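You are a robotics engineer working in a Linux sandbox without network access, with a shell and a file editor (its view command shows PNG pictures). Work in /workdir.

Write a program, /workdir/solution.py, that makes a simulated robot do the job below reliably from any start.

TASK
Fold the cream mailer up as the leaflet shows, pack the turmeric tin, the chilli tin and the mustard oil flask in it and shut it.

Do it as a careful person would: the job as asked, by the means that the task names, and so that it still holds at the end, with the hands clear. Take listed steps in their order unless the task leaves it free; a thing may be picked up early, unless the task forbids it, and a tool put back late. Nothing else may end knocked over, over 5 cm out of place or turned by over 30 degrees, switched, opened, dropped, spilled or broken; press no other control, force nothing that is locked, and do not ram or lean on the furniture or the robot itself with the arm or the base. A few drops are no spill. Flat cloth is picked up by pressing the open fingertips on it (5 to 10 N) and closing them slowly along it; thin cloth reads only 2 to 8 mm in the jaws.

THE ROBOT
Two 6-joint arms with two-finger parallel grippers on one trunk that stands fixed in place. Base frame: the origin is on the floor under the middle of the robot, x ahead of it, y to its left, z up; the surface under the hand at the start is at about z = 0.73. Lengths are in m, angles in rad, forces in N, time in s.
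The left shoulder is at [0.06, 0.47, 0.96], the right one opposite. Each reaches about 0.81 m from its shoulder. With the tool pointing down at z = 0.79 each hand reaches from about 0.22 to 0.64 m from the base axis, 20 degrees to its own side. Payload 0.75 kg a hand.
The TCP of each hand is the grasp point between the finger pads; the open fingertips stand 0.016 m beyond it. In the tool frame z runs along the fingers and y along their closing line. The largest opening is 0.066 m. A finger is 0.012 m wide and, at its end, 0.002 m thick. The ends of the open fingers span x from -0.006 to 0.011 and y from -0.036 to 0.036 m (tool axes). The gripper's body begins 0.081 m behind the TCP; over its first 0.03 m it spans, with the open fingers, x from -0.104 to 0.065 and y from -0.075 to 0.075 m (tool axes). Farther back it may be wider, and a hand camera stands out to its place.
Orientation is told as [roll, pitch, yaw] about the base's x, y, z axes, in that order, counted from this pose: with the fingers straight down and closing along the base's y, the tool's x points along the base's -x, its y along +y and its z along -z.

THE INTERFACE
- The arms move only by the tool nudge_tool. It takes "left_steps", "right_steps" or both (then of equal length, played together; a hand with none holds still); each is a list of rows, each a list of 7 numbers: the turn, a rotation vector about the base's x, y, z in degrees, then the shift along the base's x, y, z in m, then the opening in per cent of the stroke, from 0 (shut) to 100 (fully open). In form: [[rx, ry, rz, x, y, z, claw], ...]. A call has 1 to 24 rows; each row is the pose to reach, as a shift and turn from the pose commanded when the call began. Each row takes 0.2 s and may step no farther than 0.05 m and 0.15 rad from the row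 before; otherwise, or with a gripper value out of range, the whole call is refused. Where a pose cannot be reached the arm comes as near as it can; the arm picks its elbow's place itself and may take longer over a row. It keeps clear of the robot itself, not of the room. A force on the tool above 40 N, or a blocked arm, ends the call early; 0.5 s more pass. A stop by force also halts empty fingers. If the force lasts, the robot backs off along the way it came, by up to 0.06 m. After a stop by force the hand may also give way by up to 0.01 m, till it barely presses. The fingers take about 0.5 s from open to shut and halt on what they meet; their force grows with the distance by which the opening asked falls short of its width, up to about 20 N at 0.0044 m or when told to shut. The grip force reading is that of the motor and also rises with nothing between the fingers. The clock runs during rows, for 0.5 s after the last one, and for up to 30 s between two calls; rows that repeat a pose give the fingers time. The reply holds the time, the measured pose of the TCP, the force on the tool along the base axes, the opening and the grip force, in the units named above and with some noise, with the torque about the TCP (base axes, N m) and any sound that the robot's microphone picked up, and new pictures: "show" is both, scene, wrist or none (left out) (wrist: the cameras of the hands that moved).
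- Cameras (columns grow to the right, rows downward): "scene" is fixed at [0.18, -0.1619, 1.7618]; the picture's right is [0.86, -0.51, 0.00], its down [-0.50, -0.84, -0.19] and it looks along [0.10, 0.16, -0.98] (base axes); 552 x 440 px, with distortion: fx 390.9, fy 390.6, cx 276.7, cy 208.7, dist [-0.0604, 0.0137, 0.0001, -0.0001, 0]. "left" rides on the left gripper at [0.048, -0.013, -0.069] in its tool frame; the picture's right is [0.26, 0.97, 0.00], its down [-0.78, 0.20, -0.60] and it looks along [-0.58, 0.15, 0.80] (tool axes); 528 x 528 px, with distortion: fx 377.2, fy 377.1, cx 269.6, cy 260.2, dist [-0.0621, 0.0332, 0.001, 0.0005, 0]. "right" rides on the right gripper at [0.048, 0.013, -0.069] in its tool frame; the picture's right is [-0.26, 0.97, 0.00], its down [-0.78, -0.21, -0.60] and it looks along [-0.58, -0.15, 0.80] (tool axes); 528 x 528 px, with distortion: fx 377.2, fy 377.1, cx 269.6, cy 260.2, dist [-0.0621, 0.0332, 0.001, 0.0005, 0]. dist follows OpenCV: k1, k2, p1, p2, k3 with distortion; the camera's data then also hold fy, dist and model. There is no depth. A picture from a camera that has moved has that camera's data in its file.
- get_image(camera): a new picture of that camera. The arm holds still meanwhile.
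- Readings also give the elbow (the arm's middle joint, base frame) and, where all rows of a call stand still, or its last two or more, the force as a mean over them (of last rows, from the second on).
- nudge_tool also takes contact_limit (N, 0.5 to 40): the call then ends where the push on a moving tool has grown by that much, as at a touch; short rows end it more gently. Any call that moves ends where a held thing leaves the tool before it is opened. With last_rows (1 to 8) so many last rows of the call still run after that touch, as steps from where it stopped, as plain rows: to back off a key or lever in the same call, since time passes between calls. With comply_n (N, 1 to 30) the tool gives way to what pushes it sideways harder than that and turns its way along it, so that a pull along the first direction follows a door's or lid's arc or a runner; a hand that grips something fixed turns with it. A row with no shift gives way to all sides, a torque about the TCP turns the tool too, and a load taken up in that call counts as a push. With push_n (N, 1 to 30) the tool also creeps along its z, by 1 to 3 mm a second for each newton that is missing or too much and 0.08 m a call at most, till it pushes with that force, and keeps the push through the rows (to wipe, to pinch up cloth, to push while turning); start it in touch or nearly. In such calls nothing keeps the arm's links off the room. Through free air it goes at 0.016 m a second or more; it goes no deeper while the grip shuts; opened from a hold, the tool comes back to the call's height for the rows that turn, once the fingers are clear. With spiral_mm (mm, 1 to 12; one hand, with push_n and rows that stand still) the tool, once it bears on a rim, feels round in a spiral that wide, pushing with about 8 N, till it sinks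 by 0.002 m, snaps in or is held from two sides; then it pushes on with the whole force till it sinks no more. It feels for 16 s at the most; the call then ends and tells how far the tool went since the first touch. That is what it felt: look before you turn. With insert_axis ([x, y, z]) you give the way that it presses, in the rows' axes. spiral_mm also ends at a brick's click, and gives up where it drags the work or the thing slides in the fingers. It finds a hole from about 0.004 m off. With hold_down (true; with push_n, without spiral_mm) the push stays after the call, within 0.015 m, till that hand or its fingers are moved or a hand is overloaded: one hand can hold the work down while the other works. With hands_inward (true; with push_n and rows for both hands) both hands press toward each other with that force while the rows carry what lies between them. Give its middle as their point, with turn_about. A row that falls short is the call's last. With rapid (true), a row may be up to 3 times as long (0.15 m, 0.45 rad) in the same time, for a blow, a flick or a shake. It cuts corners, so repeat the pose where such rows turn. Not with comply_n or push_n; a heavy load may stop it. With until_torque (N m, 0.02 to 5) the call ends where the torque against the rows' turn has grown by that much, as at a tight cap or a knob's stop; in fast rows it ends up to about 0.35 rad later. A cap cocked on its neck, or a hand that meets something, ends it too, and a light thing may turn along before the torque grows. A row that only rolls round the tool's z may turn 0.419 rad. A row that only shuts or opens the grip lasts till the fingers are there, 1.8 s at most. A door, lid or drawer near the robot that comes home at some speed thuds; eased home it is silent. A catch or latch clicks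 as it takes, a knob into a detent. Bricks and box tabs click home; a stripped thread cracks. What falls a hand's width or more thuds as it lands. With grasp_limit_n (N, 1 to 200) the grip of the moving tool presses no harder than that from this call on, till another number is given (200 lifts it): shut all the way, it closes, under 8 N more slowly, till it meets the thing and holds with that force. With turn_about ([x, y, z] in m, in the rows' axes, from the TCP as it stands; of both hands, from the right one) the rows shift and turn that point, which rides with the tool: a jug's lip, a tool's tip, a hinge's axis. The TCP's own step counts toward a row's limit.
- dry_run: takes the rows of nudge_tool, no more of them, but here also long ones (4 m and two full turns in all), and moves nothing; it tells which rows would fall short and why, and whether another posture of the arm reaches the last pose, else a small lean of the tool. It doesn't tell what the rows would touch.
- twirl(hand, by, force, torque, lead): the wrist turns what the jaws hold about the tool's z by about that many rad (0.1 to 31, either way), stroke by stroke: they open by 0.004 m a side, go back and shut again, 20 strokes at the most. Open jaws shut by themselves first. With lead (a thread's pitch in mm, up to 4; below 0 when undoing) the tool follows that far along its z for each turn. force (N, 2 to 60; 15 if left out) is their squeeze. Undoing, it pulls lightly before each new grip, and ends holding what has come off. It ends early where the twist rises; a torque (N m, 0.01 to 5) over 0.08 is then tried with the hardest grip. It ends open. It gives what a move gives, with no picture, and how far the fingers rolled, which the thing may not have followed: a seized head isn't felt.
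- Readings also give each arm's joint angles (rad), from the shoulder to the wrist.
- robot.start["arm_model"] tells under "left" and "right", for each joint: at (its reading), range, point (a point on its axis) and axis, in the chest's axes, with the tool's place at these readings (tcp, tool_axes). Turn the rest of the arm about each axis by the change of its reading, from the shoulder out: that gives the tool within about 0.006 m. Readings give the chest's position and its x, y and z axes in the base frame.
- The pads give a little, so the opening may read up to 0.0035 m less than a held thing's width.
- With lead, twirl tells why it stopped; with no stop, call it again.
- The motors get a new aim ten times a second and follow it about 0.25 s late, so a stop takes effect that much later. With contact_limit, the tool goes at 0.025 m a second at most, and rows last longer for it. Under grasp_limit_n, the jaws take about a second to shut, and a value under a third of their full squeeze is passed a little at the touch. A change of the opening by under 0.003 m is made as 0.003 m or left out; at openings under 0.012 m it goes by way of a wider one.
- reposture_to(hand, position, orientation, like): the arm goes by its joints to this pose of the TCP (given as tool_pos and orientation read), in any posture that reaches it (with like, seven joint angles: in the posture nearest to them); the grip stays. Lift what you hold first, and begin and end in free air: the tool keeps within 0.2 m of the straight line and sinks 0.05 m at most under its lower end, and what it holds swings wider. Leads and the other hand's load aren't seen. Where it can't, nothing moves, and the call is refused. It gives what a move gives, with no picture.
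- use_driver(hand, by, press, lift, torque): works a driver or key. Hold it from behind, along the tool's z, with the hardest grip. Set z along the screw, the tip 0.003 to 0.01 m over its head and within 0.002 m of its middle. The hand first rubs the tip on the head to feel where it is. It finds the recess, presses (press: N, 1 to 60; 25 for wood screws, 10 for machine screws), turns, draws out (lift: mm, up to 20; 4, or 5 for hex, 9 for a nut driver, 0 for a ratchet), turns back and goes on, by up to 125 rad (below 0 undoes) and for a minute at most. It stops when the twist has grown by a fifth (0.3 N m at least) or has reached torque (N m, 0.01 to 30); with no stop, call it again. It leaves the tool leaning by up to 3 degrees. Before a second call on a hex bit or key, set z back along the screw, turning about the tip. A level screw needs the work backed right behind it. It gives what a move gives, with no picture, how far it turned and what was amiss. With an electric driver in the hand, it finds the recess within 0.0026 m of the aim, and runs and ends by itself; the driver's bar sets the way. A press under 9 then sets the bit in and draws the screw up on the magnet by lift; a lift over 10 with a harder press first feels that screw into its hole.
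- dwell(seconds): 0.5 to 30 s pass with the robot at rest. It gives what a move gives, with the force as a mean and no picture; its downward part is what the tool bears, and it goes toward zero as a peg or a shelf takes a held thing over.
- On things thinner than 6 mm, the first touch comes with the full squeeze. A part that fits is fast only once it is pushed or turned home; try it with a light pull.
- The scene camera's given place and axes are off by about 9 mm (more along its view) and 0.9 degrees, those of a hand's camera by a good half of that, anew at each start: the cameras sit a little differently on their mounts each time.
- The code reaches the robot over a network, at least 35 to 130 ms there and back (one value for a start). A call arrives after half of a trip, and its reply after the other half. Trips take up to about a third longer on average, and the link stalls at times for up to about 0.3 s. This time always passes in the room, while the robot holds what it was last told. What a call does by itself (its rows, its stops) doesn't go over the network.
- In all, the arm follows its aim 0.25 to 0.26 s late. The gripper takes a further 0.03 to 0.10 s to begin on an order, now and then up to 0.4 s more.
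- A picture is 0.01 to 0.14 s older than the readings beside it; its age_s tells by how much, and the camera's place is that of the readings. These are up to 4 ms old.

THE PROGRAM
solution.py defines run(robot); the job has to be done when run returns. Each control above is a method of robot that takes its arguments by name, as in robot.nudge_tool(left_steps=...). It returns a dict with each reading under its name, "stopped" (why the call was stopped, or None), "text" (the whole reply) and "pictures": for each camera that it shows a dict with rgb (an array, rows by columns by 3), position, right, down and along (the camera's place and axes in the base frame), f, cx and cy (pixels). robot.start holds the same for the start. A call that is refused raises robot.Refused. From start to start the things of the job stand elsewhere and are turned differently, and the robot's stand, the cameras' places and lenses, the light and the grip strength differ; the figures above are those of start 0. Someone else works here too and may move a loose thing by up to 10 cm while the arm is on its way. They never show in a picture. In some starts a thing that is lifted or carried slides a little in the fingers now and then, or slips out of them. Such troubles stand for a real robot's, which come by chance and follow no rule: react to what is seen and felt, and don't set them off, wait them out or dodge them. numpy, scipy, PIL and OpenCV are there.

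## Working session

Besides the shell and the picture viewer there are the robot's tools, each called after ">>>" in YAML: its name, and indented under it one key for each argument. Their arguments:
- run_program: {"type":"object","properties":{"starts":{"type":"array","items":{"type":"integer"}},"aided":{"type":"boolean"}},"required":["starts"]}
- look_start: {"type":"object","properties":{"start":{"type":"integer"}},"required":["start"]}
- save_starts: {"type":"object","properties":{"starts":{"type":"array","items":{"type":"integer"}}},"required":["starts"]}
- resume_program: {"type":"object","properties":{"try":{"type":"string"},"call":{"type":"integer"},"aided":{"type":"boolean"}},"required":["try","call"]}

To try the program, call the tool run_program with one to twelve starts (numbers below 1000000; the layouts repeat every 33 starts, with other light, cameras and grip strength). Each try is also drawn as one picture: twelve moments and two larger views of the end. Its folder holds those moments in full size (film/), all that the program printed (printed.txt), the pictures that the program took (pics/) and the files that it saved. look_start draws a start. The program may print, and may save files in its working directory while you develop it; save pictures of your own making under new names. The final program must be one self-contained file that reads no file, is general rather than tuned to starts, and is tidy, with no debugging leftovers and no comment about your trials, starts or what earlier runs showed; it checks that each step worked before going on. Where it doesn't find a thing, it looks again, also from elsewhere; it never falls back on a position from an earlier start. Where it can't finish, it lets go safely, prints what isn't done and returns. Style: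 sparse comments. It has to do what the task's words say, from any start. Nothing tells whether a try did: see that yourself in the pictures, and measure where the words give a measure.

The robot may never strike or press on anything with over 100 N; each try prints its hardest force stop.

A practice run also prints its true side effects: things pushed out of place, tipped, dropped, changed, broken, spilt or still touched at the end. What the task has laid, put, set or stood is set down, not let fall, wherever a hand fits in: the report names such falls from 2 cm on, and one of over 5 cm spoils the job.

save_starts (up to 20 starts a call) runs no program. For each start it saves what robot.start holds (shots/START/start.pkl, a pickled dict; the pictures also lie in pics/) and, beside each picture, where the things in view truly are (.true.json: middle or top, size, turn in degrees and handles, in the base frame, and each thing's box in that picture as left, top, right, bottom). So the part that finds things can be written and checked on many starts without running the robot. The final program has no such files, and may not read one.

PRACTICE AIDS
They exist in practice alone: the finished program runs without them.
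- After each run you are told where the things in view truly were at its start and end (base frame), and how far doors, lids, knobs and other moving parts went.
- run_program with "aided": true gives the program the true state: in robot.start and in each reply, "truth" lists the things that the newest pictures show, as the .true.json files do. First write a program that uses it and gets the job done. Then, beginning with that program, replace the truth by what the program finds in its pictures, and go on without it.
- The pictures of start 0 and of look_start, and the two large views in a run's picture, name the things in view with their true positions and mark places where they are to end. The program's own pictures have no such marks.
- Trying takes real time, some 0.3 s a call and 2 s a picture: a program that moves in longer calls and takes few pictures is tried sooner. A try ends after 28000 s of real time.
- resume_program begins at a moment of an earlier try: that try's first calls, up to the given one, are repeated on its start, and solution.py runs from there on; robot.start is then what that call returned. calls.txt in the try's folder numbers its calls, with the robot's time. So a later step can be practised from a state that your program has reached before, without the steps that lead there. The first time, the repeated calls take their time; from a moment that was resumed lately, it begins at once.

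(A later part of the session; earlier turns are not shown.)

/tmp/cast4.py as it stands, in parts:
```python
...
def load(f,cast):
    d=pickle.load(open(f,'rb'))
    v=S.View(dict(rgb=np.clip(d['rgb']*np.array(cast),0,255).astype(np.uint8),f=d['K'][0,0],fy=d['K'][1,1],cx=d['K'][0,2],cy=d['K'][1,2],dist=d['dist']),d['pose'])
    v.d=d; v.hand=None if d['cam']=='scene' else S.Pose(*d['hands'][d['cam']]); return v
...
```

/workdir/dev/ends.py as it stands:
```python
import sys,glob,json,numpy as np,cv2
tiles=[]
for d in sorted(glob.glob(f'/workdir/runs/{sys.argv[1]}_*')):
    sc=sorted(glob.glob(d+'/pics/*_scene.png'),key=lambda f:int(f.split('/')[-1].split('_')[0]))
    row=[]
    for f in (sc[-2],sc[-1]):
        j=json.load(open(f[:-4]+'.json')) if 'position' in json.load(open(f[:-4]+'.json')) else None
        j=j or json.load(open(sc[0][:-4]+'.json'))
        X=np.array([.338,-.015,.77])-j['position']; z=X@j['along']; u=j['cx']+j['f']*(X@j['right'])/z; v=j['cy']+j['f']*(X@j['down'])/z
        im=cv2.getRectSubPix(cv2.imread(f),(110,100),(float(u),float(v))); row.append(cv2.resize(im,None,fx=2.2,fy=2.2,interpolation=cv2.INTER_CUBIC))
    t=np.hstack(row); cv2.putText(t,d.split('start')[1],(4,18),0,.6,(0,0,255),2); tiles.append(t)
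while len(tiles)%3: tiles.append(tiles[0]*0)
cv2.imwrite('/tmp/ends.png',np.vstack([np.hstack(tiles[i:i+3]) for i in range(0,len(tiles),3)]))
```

View /tmp/ends.png

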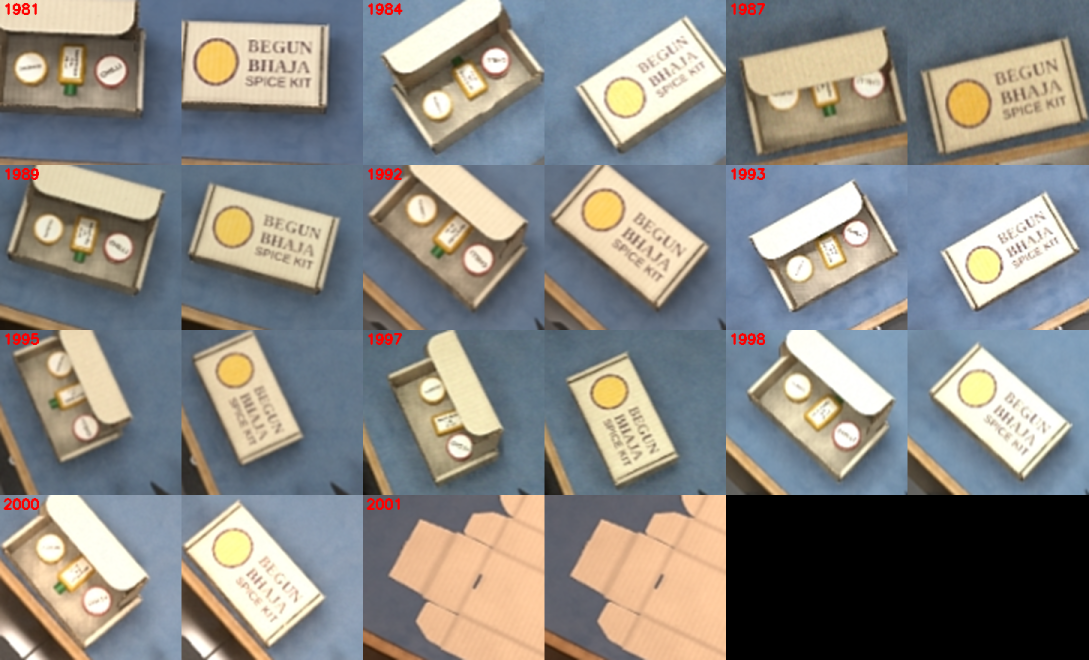

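>>> run_program:
  starts: [2001,3112,3003,3013,3042,3053,3083,3055]

```text
start 2001: the program ran to its end; ended at 732 s after 300 calls; force stops 0; side effects: none; picture: runs/084_start2001/film.png
truly, at the start (base frame, m): cream mailer middle [0.348, -0.12, 0.743], turned -90.0 degrees; turmeric tin middle [0.395, 0.227, 0.755], turned -161.0 degrees; cream mailer inside top [0.352, -0.12, 0.744], turned -90.0 degrees; chilli tin middle [0.472, 0.128, 0.755], turned 18.0 degrees; mustard oil flask middle [0.46, -0.362, 0.752], turned 57.0 degrees; cream mailer front wall middle [0.271, -0.12, 0.743], turned to 0.0 degrees (shut 90.0, open 0.0); cream mailer right front ear middle [0.273, -0.23, 0.743], turned to -0.0 degrees (shut 90.0, open 0.0); cream mailer right outer wall middle [0.348, -0.237, 0.743], turned to 0.0 degrees (shut 90.0, open 0.0); cream mailer right wall top middle [0.348, -0.265, 0.743], turned to -0.0 degrees (shut 90.0, open 0.0); cream mailer left inner wall middle [0.348, 0.053, 0.743], turned to -0.0 degrees (shut 90.0, open 0.0); cream mailer left front ear middle [0.273, -0.009, 0.743], turned to -0.0 degrees (shut 90.0, open 0.0); cream mailer left wall top middle [0.348, 0.025, 0.743], turned to -0.0 degrees (shut 90.0, open 0.0); cream mailer back wall middle [0.425, -0.12, 0.743], turned to -0.0 degrees (shut 90.0, open 0.0); cream mailer right back ear middle [0.423, -0.23, 0.743], turned to 0.0 degrees (shut 90.0, open 0.0); blue styling board middle [0.413, -0.12, 0.736], turned -90.0 degrees; cream mailer left outer wall middle [0.348, -0.003, 0.743], turned to 0.0 degrees (shut 90.0, open 0.0)
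truly, at the end (base frame, m): cream mailer left wall top middle [0.342, 0.073, 0.795], turned to 96.5 degrees (shut 90.0, open 0.0); cream mailer right wall top middle [0.348, -0.104, 0.795], turned to 89.0 degrees (shut 90.0, open 0.0); cream mailer left outer wall middle [0.342, 0.076, 0.769], turned to 89.5 degrees (shut 90.0, open 0.0); cream mailer left lid wing middle [0.341, 0.066, 0.774], turned to 93.4 degrees (shut 90.0, open 0.0); cream mailer left inner wall middle [0.342, 0.07, 0.769], turned to 82.6 degrees (shut 90.0, open 0.0); cream mailer right outer wall middle [0.348, -0.106, 0.769], turned to 89.5 degrees (shut 90.0, open 0.0); cream mailer right lid wing middle [0.347, -0.097, 0.774], turned to 91.5 degrees (shut 90.0, open 0.0); cream mailer right inner wall middle [0.348, -0.101, 0.77], turned to 90.2 degrees (shut 90.0, open 0.0); blue styling board middle [0.413, -0.12, 0.736], turned -90.0 degrees; cream mailer lid middle [0.345, -0.015, 0.793], turned to 90.8 degrees (shut 90.0, open 0.0); cream mailer back wall middle [0.395, -0.014, 0.769], turned to 91.4 degrees (shut 90.0, open 0.0); cream mailer tuck flap middle [0.296, -0.017, 0.768], turned to 88.8 degrees (shut 90.0, open 0.0); cream mailer front wall middle [0.294, -0.017, 0.769], turned to 89.0 degrees (shut 90.0, open 0.0); red towel middle [0.571, 0.378, 0.755], its own corners [[0.664, 0.306, 0.731], [0.557, 0.398, 0.731], [0.521, 0.312, 0.731], [0.651, 0.423, 0.731]], 21% lying open; mailer leaflet middle [0.747, -0.091, 0.863], turned -94.0 degrees
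truly, parts that move: cream mailer front wall turns from 90 (shut) to 0 (open) degrees: 0 at the start, 0 to 149.7 on the way, 89 at the end; cream mailer right front ear turns from 90 (shut) to 0 (open) degrees: -0 at the start, -27.7 to 162.9 on the way, 89.4 at the end; cream mailer right outer wall turns from 90 (shut) to 0 (open) degrees: 0 at the start, 0 to 90.7 on the way, 89.5 at the end; cream mailer right wall top turns from 90 (shut) to 0 (open) degrees: -0 at the start, -0 to 96.2 on the way, 89 at the end; cream mailer left inner wall turns from 90 (shut) to 0 (open) degrees: -0 at the start, -0 to 107.5 on the way, 82.6 at the end; cream mailer left front ear turns from 90 (shut) to 0 (open) degrees: -0 at the start, -27.7 to 160.8 on the way, 89.4 at the end; cream mailer left wall top turns from 90 (shut) to 0 (open) degrees: -0 at the start, -1.3 to 102.9 on the way, 96.5 at the end; cream mailer back wall turns from 90 (shut) to 0 (open) degrees: -0 at the start, -0.1 to 144.9 on the way, 91.4 at the end
The mailer is folded, packed and shut.

start 3112: the program ran to its end; ended at 905 s after 376 calls; force stops 0; side effects: none; picture: runs/084_start3112/film.png
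truly, at the start (base frame, m): cream mailer middle [0.348, -0.02, 0.743], turned -90.0 degrees; turmeric tin middle [0.292, 0.27, 0.755], turned 110.0 degrees; cream mailer inside top [0.352, -0.02, 0.744], turned -90.0 degrees; chilli tin middle [0.451, 0.197, 0.755], turned -177.0 degrees; mustard oil flask middle [0.439, -0.2, 0.752], turned 11.0 degrees; cream mailer right outer wall middle [0.348, -0.137, 0.743], turned to 0.0 degrees (shut 90.0, open 0.0); cream mailer right wall top middle [0.348, -0.165, 0.743], turned to -0.0 degrees (shut 90.0, open 0.0); cream mailer right front ear middle [0.273, -0.13, 0.743], turned to -0.0 degrees (shut 90.0, open 0.0); cream mailer right back ear middle [0.423, -0.13, 0.743], turned to 0.0 degrees (shut 90.0, open 0.0); cream mailer right inner wall middle [0.348, -0.193, 0.743], turned to -0.0 degrees (shut 90.0, open 0.0); cream mailer front wall middle [0.271, -0.02, 0.743], turned to 0.0 degrees (shut 90.0, open 0.0); cream mailer back wall middle [0.425, -0.02, 0.743], turned to -0.0 degrees (shut 90.0, open 0.0); blue styling board middle [0.413, -0.02, 0.736], turned -90.0 degrees; cream mailer right lid wing middle [0.502, -0.122, 0.743], turned to 0.0 degrees (shut 90.0, open 0.0); cream mailer lid middle [0.501, -0.02, 0.743], turned to -0.0 degrees (shut 90.0, open 0.0); cream mailer left outer wall middle [0.348, 0.097, 0.743], turned to 0.0 degrees (shut 90.0, open 0.0)
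truly, at the end (base frame, m): cream mailer middle [0.335, -0.011, 0.743], turned -88.0 degrees; cream mailer left wall top middle [0.333, 0.078, 0.795], turned to 96.5 degrees (shut 90.0, open 0.0); cream mailer right wall top middle [0.338, -0.1, 0.795], turned to 96.6 degrees (shut 90.0, open 0.0); cream mailer left outer wall middle [0.333, 0.08, 0.769], turned to 89.5 degrees (shut 90.0, open 0.0); cream mailer left lid wing middle [0.332, 0.07, 0.774], turned to 92.6 degrees (shut 90.0, open 0.0); cream mailer right outer wall middle [0.338, -0.102, 0.769], turned to 89.5 degrees (shut 90.0, open 0.0); cream mailer right lid wing middle [0.337, -0.093, 0.774], turned to 92.8 degrees (shut 90.0, open 0.0); cream mailer left inner wall middle [0.333, 0.075, 0.769], turned to 82.7 degrees (shut 90.0, open 0.0); cream mailer right inner wall middle [0.338, -0.097, 0.769], turned to 82.6 degrees (shut 90.0, open 0.0); cream mailer lid middle [0.335, -0.011, 0.793], turned to 90.8 degrees (shut 90.0, open 0.0); cream mailer back wall middle [0.386, -0.01, 0.769], turned to 91.5 degrees (shut 90.0, open 0.0); cream mailer front wall middle [0.284, -0.013, 0.769], turned to 89.0 degrees (shut 90.0, open 0.0); cream mailer tuck flap middle [0.286, -0.012, 0.768], turned to 88.8 degrees (shut 90.0, open 0.0); blue styling board middle [0.413, -0.02, 0.736], turned -90.0 degrees; red towel middle [0.571, 0.478, 0.755], its own corners [[0.664, 0.406, 0.731], [0.557, 0.498, 0.731], [0.521, 0.412, 0.731], [0.652, 0.522, 0.731]], 21% lying open
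truly, parts that move: cream mailer right outer wall turns from 90 (shut) to 0 (open) degrees: 0 at the start, 0 to 90.6 on the way, 89.5 at the end; cream mailer right wall top turns from 90 (shut) to 0 (open) degrees: -0 at the start, -0 to 97.3 on the way, 96.6 at the end; cream mailer right front ear turns from 90 (shut) to 0 (open) degrees: -0 at the start, -28.1 to 163.7 on the way, 89.4 at the end; cream mailer right back ear turns from 90 (shut) to 0 (open) degrees: 0 at the start, -1.1 to 165 on the way, 89.5 at the end; cream mailer right inner wall turns from 90 (shut) to 0 (open) degrees: -0 at the start, -0.5 to 109 on the way, 82.6 at the end; cream mailer front wall turns from 90 (shut) to 0 (open) degrees: 0 at the start, 0 to 150.3 on the way, 89 at the end; cream mailer back wall turns from 90 (shut) to 0 (open) degrees: -0 at the start, -0 to 143.6 on the way, 91.5 at the end; cream mailer right lid wing turns from 90 (shut) to 0 (open) degrees: 0 at the start, -9.7 to 172 on the way, 92.8 at the end
pack the chilli tin: the chilli tin is not where it was
The mailer is folded, packed and shut.

start 3003: the program ran to its end; ended at 703 s after 293 calls; force stops 0; side effects: none; picture: runs/084_start3003/film.png
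truly, at the start (base frame, m): cream mailer middle [0.348, -0.02, 0.743], turned -90.0 degrees; turmeric tin middle [0.337, 0.279, 0.755], turned 24.0 degrees; cream mailer inside top [0.352, -0.02, 0.744], turned -90.0 degrees; chilli tin middle [0.468, 0.283, 0.755], turned 62.0 degrees; mustard oil flask middle [0.382, -0.343, 0.752], turned 34.0 degrees; cream mailer left inner wall middle [0.348, 0.153, 0.743], turned to -0.0 degrees (shut 90.0, open 0.0); cream mailer left wall top middle [0.348, 0.125, 0.743], turned to -0.0 degrees (shut 90.0, open 0.0); cream mailer right outer wall middle [0.348, -0.137, 0.743], turned to 0.0 degrees (shut 90.0, open 0.0); cream mailer right wall top middle [0.348, -0.165, 0.743], turned to -0.0 degrees (shut 90.0, open 0.0); cream mailer right front ear middle [0.273, -0.13, 0.743], turned to -0.0 degrees (shut 90.0, open 0.0); cream mailer right inner wall middle [0.348, -0.193, 0.743], turned to -0.0 degrees (shut 90.0, open 0.0); cream mailer left back ear middle [0.423, 0.09, 0.743], turned to 0.0 degrees (shut 90.0, open 0.0); cream mailer left outer wall middle [0.348, 0.097, 0.743], turned to 0.0 degrees (shut 90.0, open 0.0); cream mailer right back ear middle [0.423, -0.13, 0.743], turned to 0.0 degrees (shut 90.0, open 0.0); cream mailer front wall middle [0.271, -0.02, 0.743], turned to 0.0 degrees (shut 90.0, open 0.0); cream mailer back wall middle [0.425, -0.02, 0.743], turned to -0.0 degrees (shut 90.0, open 0.0)
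truly, at the end (base frame, m): cream mailer right wall top middle [0.336, -0.108, 0.795], turned to 95.9 degrees (shut 90.0, open 0.0); cream mailer left wall top middle [0.33, 0.069, 0.795], turned to 95.6 degrees (shut 90.0, open 0.0); cream mailer right outer wall middle [0.336, -0.11, 0.769], turned to 89.5 degrees (shut 90.0, open 0.0); cream mailer right lid wing middle [0.335, -0.101, 0.774], turned to 92.4 degrees (shut 90.0, open 0.0); cream mailer right inner wall middle [0.336, -0.105, 0.769], turned to 83.3 degrees (shut 90.0, open 0.0); cream mailer left outer wall middle [0.33, 0.072, 0.769], turned to 89.5 degrees (shut 90.0, open 0.0); cream mailer left lid wing middle [0.329, 0.062, 0.774], turned to 93.8 degrees (shut 90.0, open 0.0); cream mailer left inner wall middle [0.33, 0.066, 0.769], turned to 83.6 degrees (shut 90.0, open 0.0); cream mailer lid middle [0.333, -0.019, 0.793], turned to 90.8 degrees (shut 90.0, open 0.0); cream mailer front wall middle [0.282, -0.021, 0.769], turned to 89.0 degrees (shut 90.0, open 0.0); cream mailer tuck flap middle [0.284, -0.021, 0.768], turned to 88.8 degrees (shut 90.0, open 0.0); cream mailer back wall middle [0.383, -0.018, 0.769], turned to 91.5 degrees (shut 90.0, open 0.0); blue styling board middle [0.413, -0.02, 0.736], turned -90.0 degrees; red towel middle [0.571, 0.478, 0.755], its own corners [[0.664, 0.406, 0.731], [0.557, 0.498, 0.731], [0.521, 0.412, 0.731], [0.652, 0.522, 0.731]], 21% lying open; mailer leaflet middle [0.738, 0.008, 0.863], turned -92.0 degrees
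truly, parts that move: cream mailer left inner wall turns from 90 (shut) to 0 (open) degrees: -0 at the start, -0 to 106 on the way, 83.6 at the end; cream mailer left wall top turns from 90 (shut) to 0 (open) degrees: -0 at the start, -1.4 to 103.2 on the way, 95.6 at the end; cream mailer right outer wall turns from 90 (shut) to 0 (open) degrees: 0 at the start, 0 to 90.8 on the way, 89.5 at the end; cream mailer right wall top turns from 90 (shut) to 0 (open) degrees: -0 at the start, -0 to 97.7 on the way, 95.9 at the end; cream mailer right front ear turns from 90 (shut) to 0 (open) degrees: -0 at the start, -26.4 to 160.8 on the way, 89.4 at the end; cream mailer right inner wall turns from 90 (shut) to 0 (open) degrees: -0 at the start, -0 to 107.6 on the way, 83.3 at the end; cream mailer left back ear turns from 90 (shut) to 0 (open) degrees: 0 at the start, -8.6 to 166.6 on the way, 89.5 at the end; cream mailer left outer wall turns from 90 (shut) to 0 (open) degrees: 0 at the start, -1.5 to 90.5 on the way, 89.5 at the end
The mailer is folded, packed and shut.

start 3013: the program ran to its end; ended at 849 s after 365 calls; force stops 0; side effects: none; picture: runs/084_start3013/film.png
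truly, at the start (base frame, m): cream mailer middle [0.348, -0.02, 0.743], turned -90.0 degrees; turmeric tin middle [0.292, 0.27, 0.755], turned 110.0 degrees; cream mailer inside top [0.352, -0.02, 0.744], turned -90.0 degrees; chilli tin middle [0.451, 0.197, 0.755], turned -177.0 degrees; mustard oil flask middle [0.439, -0.2, 0.752], turned 11.0 degrees; cream mailer left inner wall middle [0.348, 0.153, 0.743], turned to -0.0 degrees (shut 90.0, open 0.0); cream mailer right outer wall middle [0.348, -0.137, 0.743], turned to 0.0 degrees (shut 90.0, open 0.0); cream mailer right wall top middle [0.348, -0.165, 0.743], turned to -0.0 degrees (shut 90.0, open 0.0); cream mailer right front ear middle [0.273, -0.13, 0.743], turned to -0.0 degrees (shut 90.0, open 0.0); cream mailer front wall middle [0.271, -0.02, 0.743], turned to 0.0 degrees (shut 90.0, open 0.0); cream mailer right back ear middle [0.423, -0.13, 0.743], turned to 0.0 degrees (shut 90.0, open 0.0); cream mailer left wall top middle [0.348, 0.125, 0.743], turned to -0.0 degrees (shut 90.0, open 0.0); cream mailer back wall middle [0.425, -0.02, 0.743], turned to -0.0 degrees (shut 90.0, open 0.0); blue styling board middle [0.413, -0.02, 0.736], turned -90.0 degrees; cream mailer right inner wall middle [0.348, -0.193, 0.743], turned to -0.0 degrees (shut 90.0, open 0.0); cream mailer left back ear middle [0.423, 0.091, 0.743], turned to 0.0 degrees (shut 90.0, open 0.0)
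truly, at the end (base frame, m): cream mailer right wall top middle [0.335, -0.099, 0.795], turned to 95.8 degrees (shut 90.0, open 0.0); cream mailer left wall top middle [0.33, 0.079, 0.795], turned to 95.9 degrees (shut 90.0, open 0.0); cream mailer right outer wall middle [0.335, -0.101, 0.769], turned to 89.5 degrees (shut 90.0, open 0.0); cream mailer right lid wing middle [0.333, -0.091, 0.774], turned to 92.8 degrees (shut 90.0, open 0.0); cream mailer right inner wall middle [0.334, -0.096, 0.769], turned to 83.4 degrees (shut 90.0, open 0.0); cream mailer left outer wall middle [0.33, 0.081, 0.769], turned to 89.5 degrees (shut 90.0, open 0.0); cream mailer left lid wing middle [0.329, 0.073, 0.774], turned to 88.8 degrees (shut 90.0, open 0.0); cream mailer left inner wall middle [0.33, 0.076, 0.769], turned to 83.3 degrees (shut 90.0, open 0.0); cream mailer lid middle [0.332, -0.01, 0.793], turned to 90.8 degrees (shut 90.0, open 0.0); cream mailer front wall middle [0.281, -0.011, 0.769], turned to 89.1 degrees (shut 90.0, open 0.0); cream mailer tuck flap middle [0.283, -0.011, 0.768], turned to 88.7 degrees (shut 90.0, open 0.0); cream mailer back wall middle [0.383, -0.009, 0.769], turned to 91.4 degrees (shut 90.0, open 0.0); blue styling board middle [0.413, -0.02, 0.736], turned -90.0 degrees; red towel middle [0.571, 0.478, 0.755], its own corners [[0.664, 0.406, 0.731], [0.557, 0.498, 0.731], [0.521, 0.412, 0.731], [0.651, 0.523, 0.731]], 21% lying open
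truly, parts that move: cream mailer left inner wall turns from 90 (shut) to 0 (open) degrees: -0 at the start, -0.9 to 107.1 on the way, 83.3 at the end; cream mailer right outer wall turns from 90 (shut) to 0 (open) degrees: 0 at the start, 0 to 90.6 on the way, 89.5 at the end; cream mailer right wall top turns from 90 (shut) to 0 (open) degrees: -0 at the start, -0 to 97.6 on the way, 95.8 at the end; cream mailer right front ear turns from 90 (shut) to 0 (open) degrees: -0 at the start, -26.6 to 161.5 on the way, 89.4 at the end; cream mailer front wall turns from 90 (shut) to 0 (open) degrees: 0 at the start, 0 to 148.6 on the way, 89.1 at the end; cream mailer right back ear turns from 90 (shut) to 0 (open) degrees: 0 at the start, -1.1 to 168.4 on the way, 89.5 at the end; cream mailer left wall top turns from 90 (shut) to 0 (open) degrees: -0 at the start, -1.5 to 102.8 on the way, 95.9 at the end; cream mailer back wall turns from 90 (shut) to 0 (open) degrees: -0 at the start, -0.1 to 143.7 on the way, 91.4 at the end
The mailer is folded, packed and shut.

start 3042: the program ran to its end; ended at 750 s after 314 calls; force stops 0; side effects: none; picture: runs/084_start3042/film.png
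truly, at the start (base frame, m): cream mailer middle [0.398, -0.02, 0.743], turned -90.0 degrees; turmeric tin middle [0.483, 0.236, 0.755], turned 112.0 degrees; cream mailer inside top [0.402, -0.02, 0.744], turned -90.0 degrees; chilli tin middle [0.591, 0.256, 0.755], turned -99.0 degrees; mustard oil flask middle [0.441, -0.3, 0.752], turned -21.0 degrees; cream mailer right front ear middle [0.323, -0.13, 0.743], turned to -0.0 degrees (shut 90.0, open 0.0); cream mailer right outer wall middle [0.398, -0.137, 0.743], turned to 0.0 degrees (shut 90.0, open 0.0); cream mailer front wall middle [0.321, -0.02, 0.743], turned to 0.0 degrees (shut 90.0, open 0.0); cream mailer right wall top middle [0.398, -0.165, 0.743], turned to -0.0 degrees (shut 90.0, open 0.0); cream mailer right inner wall middle [0.398, -0.193, 0.743], turned to -0.0 degrees (shut 90.0, open 0.0); cream mailer right back ear middle [0.473, -0.13, 0.743], turned to 0.0 degrees (shut 90.0, open 0.0); cream mailer back wall middle [0.475, -0.02, 0.743], turned to -0.0 degrees (shut 90.0, open 0.0); blue styling board middle [0.463, -0.02, 0.736], turned -90.0 degrees; cream mailer left front ear middle [0.323, 0.09, 0.743], turned to -0.0 degrees (shut 90.0, open 0.0); cream mailer left outer wall middle [0.398, 0.097, 0.743], turned to 0.0 degrees (shut 90.0, open 0.0); cream mailer right lid wing middle [0.552, -0.122, 0.743], turned to 0.0 degrees (shut 90.0, open 0.0)
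truly, at the end (base frame, m): cream mailer right wall top middle [0.34, -0.098, 0.795], turned to 96.6 degrees (shut 90.0, open 0.0); cream mailer left wall top middle [0.332, 0.079, 0.795], turned to 96.7 degrees (shut 90.0, open 0.0); cream mailer right outer wall middle [0.34, -0.1, 0.769], turned to 89.5 degrees (shut 90.0, open 0.0); cream mailer right lid wing middle [0.339, -0.092, 0.774], turned to 90.5 degrees (shut 90.0, open 0.0); cream mailer left outer wall middle [0.332, 0.081, 0.769], turned to 89.5 degrees (shut 90.0, open 0.0); cream mailer left lid wing middle [0.331, 0.072, 0.774], turned to 92.3 degrees (shut 90.0, open 0.0); cream mailer right inner wall middle [0.34, -0.095, 0.769], turned to 82.5 degrees (shut 90.0, open 0.0); cream mailer left inner wall middle [0.332, 0.076, 0.769], turned to 82.5 degrees (shut 90.0, open 0.0); cream mailer lid middle [0.336, -0.009, 0.793], turned to 90.8 degrees (shut 90.0, open 0.0); cream mailer front wall middle [0.285, -0.012, 0.769], turned to 89.0 degrees (shut 90.0, open 0.0); cream mailer tuck flap middle [0.287, -0.012, 0.768], turned to 88.8 degrees (shut 90.0, open 0.0); cream mailer back wall middle [0.386, -0.007, 0.769], turned to 91.5 degrees (shut 90.0, open 0.0); blue styling board middle [0.463, -0.02, 0.736], turned -90.0 degrees
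truly, parts that move: cream mailer right front ear turns from 90 (shut) to 0 (open) degrees: -0 at the start, -31 to 163.9 on the way, 89.4 at the end; cream mailer right outer wall turns from 90 (shut) to 0 (open) degrees: 0 at the start, 0 to 91.5 on the way, 89.5 at the end; cream mailer front wall turns from 90 (shut) to 0 (open) degrees: 0 at the start, 0 to 150.9 on the way, 89 at the end; cream mailer right wall top turns from 90 (shut) to 0 (open) degrees: -0 at the start, -0 to 97.5 on the way, 96.6 at the end; cream mailer right inner wall turns from 90 (shut) to 0 (open) degrees: -0 at the start, -0 to 108.2 on the way, 82.5 at the end; cream mailer right back ear turns from 90 (shut) to 0 (open) degrees: 0 at the start, -1 to 166 on the way, 89.5 at the end; cream mailer back wall turns from 90 (shut) to 0 (open) degrees: -0 at the start, -0 to 142.8 on the way, 91.5 at the end; cream mailer left front ear turns from 90 (shut) to 0 (open) degrees: -0 at the start, -31 to 161.8 on the way, 89.4 at the end
The mailer is folded, packed and shut.

start 3053: the program ran to its end; ended at 762 s after 313 calls; force stops 0; side effects: none; picture: runs/084_start3053/film.png
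truly, at the start (base frame, m): cream mailer middle [0.348, -0.07, 0.743], turned -90.0 degrees; turmeric tin middle [0.383, 0.18, 0.755], turned -11.0 degrees; cream mailer inside top [0.352, -0.07, 0.744], turned -90.0 degrees; chilli tin middle [0.572, 0.164, 0.755], turned -50.0 degrees; mustard oil flask middle [0.464, -0.419, 0.752], turned -33.0 degrees; cream mailer left wall top middle [0.348, 0.075, 0.743], turned to -0.0 degrees (shut 90.0, open 0.0); cream mailer left inner wall middle [0.348, 0.103, 0.743], turned to -0.0 degrees (shut 90.0, open 0.0); cream mailer left outer wall middle [0.348, 0.047, 0.743], turned to 0.0 degrees (shut 90.0, open 0.0); cream mailer right wall top middle [0.348, -0.215, 0.743], turned to -0.0 degrees (shut 90.0, open 0.0); cream mailer right inner wall middle [0.348, -0.243, 0.743], turned to -0.0 degrees (shut 90.0, open 0.0); cream mailer right outer wall middle [0.348, -0.187, 0.743], turned to 0.0 degrees (shut 90.0, open 0.0); cream mailer left front ear middle [0.273, 0.041, 0.743], turned to -0.0 degrees (shut 90.0, open 0.0); cream mailer left back ear middle [0.423, 0.041, 0.743], turned to 0.0 degrees (shut 90.0, open 0.0); cream mailer right back ear middle [0.423, -0.18, 0.743], turned to 0.0 degrees (shut 90.0, open 0.0); cream mailer right front ear middle [0.273, -0.18, 0.743], turned to -0.0 degrees (shut 90.0, open 0.0); cream mailer front wall middle [0.271, -0.07, 0.743], turned to 0.0 degrees (shut 90.0, open 0.0)
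truly, at the end (base frame, m): cream mailer right wall top middle [0.348, -0.104, 0.795], turned to 88.5 degrees (shut 90.0, open 0.0); cream mailer left wall top middle [0.339, 0.074, 0.795], turned to 95.9 degrees (shut 90.0, open 0.0); cream mailer right outer wall middle [0.348, -0.106, 0.769], turned to 89.5 degrees (shut 90.0, open 0.0); cream mailer right lid wing middle [0.346, -0.097, 0.774], turned to 92.1 degrees (shut 90.0, open 0.0); cream mailer left outer wall middle [0.339, 0.076, 0.769], turned to 89.5 degrees (shut 90.0, open 0.0); cream mailer left lid wing middle [0.339, 0.066, 0.774], turned to 93.3 degrees (shut 90.0, open 0.0); cream mailer right inner wall middle [0.347, -0.101, 0.77], turned to 90.7 degrees (shut 90.0, open 0.0); cream mailer left inner wall middle [0.339, 0.071, 0.769], turned to 83.2 degrees (shut 90.0, open 0.0); cream mailer lid middle [0.343, -0.015, 0.793], turned to 90.8 degrees (shut 90.0, open 0.0); blue styling board middle [0.413, -0.07, 0.736], turned -90.0 degrees; cream mailer front wall middle [0.292, -0.018, 0.769], turned to 89.0 degrees (shut 90.0, open 0.0); cream mailer tuck flap middle [0.294, -0.017, 0.768], turned to 88.8 degrees (shut 90.0, open 0.0); cream mailer back wall middle [0.394, -0.013, 0.769], turned to 91.4 degrees (shut 90.0, open 0.0); red towel middle [0.571, 0.428, 0.755], its own corners [[0.664, 0.356, 0.731], [0.557, 0.448, 0.731], [0.521, 0.362, 0.731], [0.651, 0.473, 0.731]], 21% lying open; mailer leaflet middle [0.747, -0.091, 0.863], turned -85.0 degrees
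truly, parts that move: cream mailer left wall top turns from 90 (shut) to 0 (open) degrees: -0 at the start, -1.4 to 102.9 on the way, 95.9 at the end; cream mailer left inner wall turns from 90 (shut) to 0 (open) degrees: -0 at the start, -0 to 106.3 on the way, 83.2 at the end; cream mailer left outer wall turns from 90 (shut) to 0 (open) degrees: 0 at the start, -1.4 to 90.5 on the way, 89.5 at the end; cream mailer right wall top turns from 90 (shut) to 0 (open) degrees: -0 at the start, -0 to 88.8 on the way, 88.5 at the end; cream mailer right inner wall turns from 90 (shut) to 0 (open) degrees: -0 at the start, -0 to 107.2 on the way, 90.7 at the end; cream mailer right outer wall turns from 90 (shut) to 0 (open) degrees: 0 at the start, 0 to 91.2 on the way, 89.5 at the end; cream mailer left front ear turns from 90 (shut) to 0 (open) degrees: -0 at the start, -24 to 160.5 on the way, 89.4 at the end; cream mailer left back ear turns from 90 (shut) to 0 (open) degrees: 0 at the start, -6.4 to 172 on the way, 89.5 at the end
pack the chilli tin: the chilli tin is not where it was
The mailer is folded, packed and shut.

start 3083: the program ran to its end; ended at 756 s after 318 calls; force stops 0; side effects: none; picture: runs/084_start3083/film.png
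truly, at the start (base frame, m): cream mailer middle [0.398, -0.12, 0.743], turned -90.0 degrees; turmeric tin middle [0.417, 0.192, 0.755], turned 101.0 degrees; cream mailer inside top [0.402, -0.12, 0.744], turned -90.0 degrees; chilli tin middle [0.571, 0.042, 0.755], turned -20.0 degrees; mustard oil flask middle [0.432, -0.386, 0.752], turned 90.0 degrees; cream mailer right inner wall middle [0.398, -0.293, 0.743], turned to -0.0 degrees (shut 90.0, open 0.0); cream mailer right wall top middle [0.398, -0.265, 0.743], turned to -0.0 degrees (shut 90.0, open 0.0); cream mailer right back ear middle [0.473, -0.23, 0.743], turned to 0.0 degrees (shut 90.0, open 0.0); cream mailer right outer wall middle [0.398, -0.237, 0.743], turned to 0.0 degrees (shut 90.0, open 0.0); cream mailer right lid wing middle [0.552, -0.222, 0.743], turned to 0.0 degrees (shut 90.0, open 0.0); cream mailer right front ear middle [0.323, -0.23, 0.743], turned to -0.0 degrees (shut 90.0, open 0.0); cream mailer back wall middle [0.475, -0.12, 0.743], turned to -0.0 degrees (shut 90.0, open 0.0); blue styling board middle [0.463, -0.12, 0.736], turned -90.0 degrees; cream mailer lid middle [0.551, -0.12, 0.743], turned to -0.0 degrees (shut 90.0, open 0.0); cream mailer front wall middle [0.321, -0.12, 0.743], turned to 0.0 degrees (shut 90.0, open 0.0); cream mailer left front ear middle [0.323, -0.01, 0.743], turned to -0.0 degrees (shut 90.0, open 0.0)
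truly, at the end (base frame, m): cream mailer inside top [0.334, -0.021, 0.744], turned -89.0 degrees; cream mailer right wall top middle [0.331, -0.109, 0.795], turned to 95.9 degrees (shut 90.0, open 0.0); cream mailer left wall top middle [0.329, 0.068, 0.795], turned to 96.7 degrees (shut 90.0, open 0.0); cream mailer right outer wall middle [0.331, -0.112, 0.769], turned to 89.5 degrees (shut 90.0, open 0.0); cream mailer right lid wing middle [0.33, -0.102, 0.774], turned to 92.3 degrees (shut 90.0, open 0.0); cream mailer right inner wall middle [0.331, -0.107, 0.769], turned to 83.3 degrees (shut 90.0, open 0.0); cream mailer left outer wall middle [0.329, 0.07, 0.769], turned to 89.5 degrees (shut 90.0, open 0.0); cream mailer left lid wing middle [0.328, 0.061, 0.774], turned to 93.6 degrees (shut 90.0, open 0.0); cream mailer left inner wall middle [0.329, 0.065, 0.769], turned to 82.5 degrees (shut 90.0, open 0.0); cream mailer lid middle [0.33, -0.021, 0.793], turned to 90.8 degrees (shut 90.0, open 0.0); cream mailer back wall middle [0.38, -0.02, 0.769], turned to 91.5 degrees (shut 90.0, open 0.0); blue styling board middle [0.463, -0.12, 0.736], turned -90.0 degrees; cream mailer tuck flap middle [0.28, -0.021, 0.768], turned to 88.8 degrees (shut 90.0, open 0.0); cream mailer front wall middle [0.278, -0.021, 0.769], turned to 89.0 degrees (shut 90.0, open 0.0); red towel middle [0.621, 0.378, 0.755], its own corners [[0.714, 0.306, 0.731], [0.607, 0.398, 0.731], [0.571, 0.312, 0.731], [0.702, 0.422, 0.731]], 21% lying open
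truly, parts that move: cream mailer right inner wall turns from 90 (shut) to 0 (open) degrees: -0 at the start, -0 to 107.4 on the way, 83.3 at the end; cream mailer right wall top turns from 90 (shut) to 0 (open) degrees: -0 at the start, -0 to 97.7 on the way, 95.9 at the end; cream mailer right back ear turns from 90 (shut) to 0 (open) degrees: 0 at the start, -1.1 to 167.4 on the way, 89.5 at the end; cream mailer right outer wall turns from 90 (shut) to 0 (open) degrees: 0 at the start, 0 to 90.7 on the way, 89.5 at the end; cream mailer right lid wing turns from 90 (shut) to 0 (open) degrees: 0 at the start, -9.7 to 172 on the way, 92.3 at the end; cream mailer right front ear turns from 90 (shut) to 0 (open) degrees: -0 at the start, -19.7 to 165.1 on the way, 89.5 at the end; cream mailer back wall turns from 90 (shut) to 0 (open) degrees: -0 at the start, -0 to 143.6 on the way, 91.5 at the end; cream mailer lid turns from 90 (shut) to 0 (open) degrees: -0 at the start, -3.7 to 90.9 on the way, 90.8 at the end
The mailer is folded, packed and shut.

start 3055: the program ran to its end; ended at 746 s after 317 calls; force stops 0; side effects: none; picture: runs/084_start3055/film.png
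truly, at the start (base frame, m): cream mailer middle [0.348, -0.02, 0.743], turned -90.0 degrees; turmeric tin middle [0.327, 0.237, 0.755], turned 160.0 degrees; cream mailer inside top [0.352, -0.02, 0.744], turned -90.0 degrees; chilli tin middle [0.511, 0.304, 0.755], turned 81.0 degrees; mustard oil flask middle [0.349, -0.338, 0.752], turned -7.0 degrees; cream mailer left inner wall middle [0.348, 0.153, 0.743], turned to -0.0 degrees (shut 90.0, open 0.0); cream mailer left wall top middle [0.348, 0.125, 0.743], turned to -0.0 degrees (shut 90.0, open 0.0); cream mailer left outer wall middle [0.348, 0.097, 0.743], turned to 0.0 degrees (shut 90.0, open 0.0); cream mailer left back ear middle [0.423, 0.091, 0.743], turned to 0.0 degrees (shut 90.0, open 0.0); cream mailer left front ear middle [0.273, 0.091, 0.743], turned to -0.0 degrees (shut 90.0, open 0.0); cream mailer left lid wing middle [0.502, 0.082, 0.743], turned to 0.0 degrees (shut 90.0, open 0.0); cream mailer right outer wall middle [0.348, -0.137, 0.743], turned to 0.0 degrees (shut 90.0, open 0.0); cream mailer back wall middle [0.425, -0.02, 0.743], turned to -0.0 degrees (shut 90.0, open 0.0); cream mailer right wall top middle [0.348, -0.165, 0.743], turned to -0.0 degrees (shut 90.0, open 0.0); blue styling board middle [0.413, -0.02, 0.736], turned -90.0 degrees; cream mailer right inner wall middle [0.348, -0.193, 0.743], turned to -0.0 degrees (shut 90.0, open 0.0)
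truly, at the end (base frame, m): cream mailer middle [0.34, -0.015, 0.743], turned -89.0 degrees; cream mailer left wall top middle [0.338, 0.074, 0.795], turned to 96.4 degrees (shut 90.0, open 0.0); cream mailer right wall top middle [0.342, -0.103, 0.795], turned to 86.5 degrees (shut 90.0, open 0.0); cream mailer left outer wall middle [0.338, 0.076, 0.769], turned to 89.5 degrees (shut 90.0, open 0.0); cream mailer left lid wing middle [0.337, 0.067, 0.774], turned to 93.6 degrees (shut 90.0, open 0.0); cream mailer right outer wall middle [0.342, -0.106, 0.769], turned to 89.5 degrees (shut 90.0, open 0.0); cream mailer right lid wing middle [0.341, -0.097, 0.774], turned to 91.4 degrees (shut 90.0, open 0.0); cream mailer left inner wall middle [0.338, 0.071, 0.769], turned to 82.7 degrees (shut 90.0, open 0.0); cream mailer right inner wall middle [0.342, -0.1, 0.77], turned to 92.7 degrees (shut 90.0, open 0.0); cream mailer lid middle [0.34, -0.015, 0.793], turned to 90.8 degrees (shut 90.0, open 0.0); cream mailer back wall middle [0.391, -0.013, 0.769], turned to 91.5 degrees (shut 90.0, open 0.0); cream mailer front wall middle [0.289, -0.016, 0.769], turned to 89.0 degrees (shut 90.0, open 0.0); cream mailer tuck flap middle [0.291, -0.016, 0.768], turned to 88.8 degrees (shut 90.0, open 0.0); blue styling board middle [0.413, -0.02, 0.736], turned -90.0 degrees; mailer leaflet middle [0.734, 0.071, 0.863], turned -85.0 degrees; red towel middle [0.571, 0.478, 0.755], its own corners [[0.664, 0.406, 0.731], [0.557, 0.498, 0.731], [0.521, 0.412, 0.731], [0.651, 0.523, 0.731]], 21% lying open
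truly, parts that move: cream mailer left inner wall turns from 90 (shut) to 0 (open) degrees: -0 at the start, -0 to 105.7 on the way, 82.7 at the end; cream mailer left wall top turns from 90 (shut) to 0 (open) degrees: -0 at the start, -1.4 to 102.7 on the way, 96.4 at the end; cream mailer left outer wall turns from 90 (shut) to 0 (open) degrees: 0 at the start, -1.4 to 90.5 on the way, 89.5 at the end; cream mailer left back ear turns from 90 (shut) to 0 (open) degrees: 0 at the start, -6.6 to 166.8 on the way, 89.5 at the end; cream mailer left front ear turns from 90 (shut) to 0 (open) degrees: -0 at the start, -21.4 to 161 on the way, 89.4 at the end; cream mailer left lid wing turns from 90 (shut) to 0 (open) degrees: 0 at the start, 0 to 167 on the way, 93.6 at the end; cream mailer right outer wall turns from 90 (shut) to 0 (open) degrees: 0 at the start, 0 to 90.7 on the way, 89.5 at the end; cream mailer back wall turns from 90 (shut) to 0 (open) degrees: -0 at the start, -0.1 to 143.4 on the way, 91.5 at the end
The mailer is folded, packed and shut.
```

```bash
cd /workdir && cp solution.py dev/good_084.py; python3 dev/ends.py 084 && python3 - <<'E'
import cv2,glob,json,numpy as np
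ends=cv2.resize(cv2.imread('/tmp/ends.png'),None,fx=.75,fy=.75,interpolation=cv2.INTER_AREA)
rows=[ends]
for n,c in ((3112,(.45,.22)),(3053,(.52,.17))):
    d=f'runs/084_start{n}'; fs=sorted(glob.glob(d+'/pics/*_scene.png'),key=lambda f:int(f.split('/')[-1].split('_')[0])); j=json.load(open(d+'/pics/000_scene.json'))
    X=np.array([*c,.76])-j['position']; z=X@j['along']; u=j['cx']+j['f']*(X@j['right'])/z; v=j['cy']+j['f']*(X@j['down'])/z
    t=[]
    for f in [fs[1]]+fs[-11:-4]:
        im=cv2.resize(cv2.getRectSubPix(cv2.imread(f),(136,136),(float(u),float(v))),(136,136)); cv2.putText(im,f'{n}:'+f.split('/')[-1][:3],(2,12),0,.45,(0,0,255),1); t.append(im)
    r=np.hstack(t); rows.append(cv2.copyMakeBorder(r,0,0,0,ends.shape[1]-r.shape[1],0))
cv2.imwrite('/tmp/v.png',np.vstack(rows))
E
```

```text
(no output)
```

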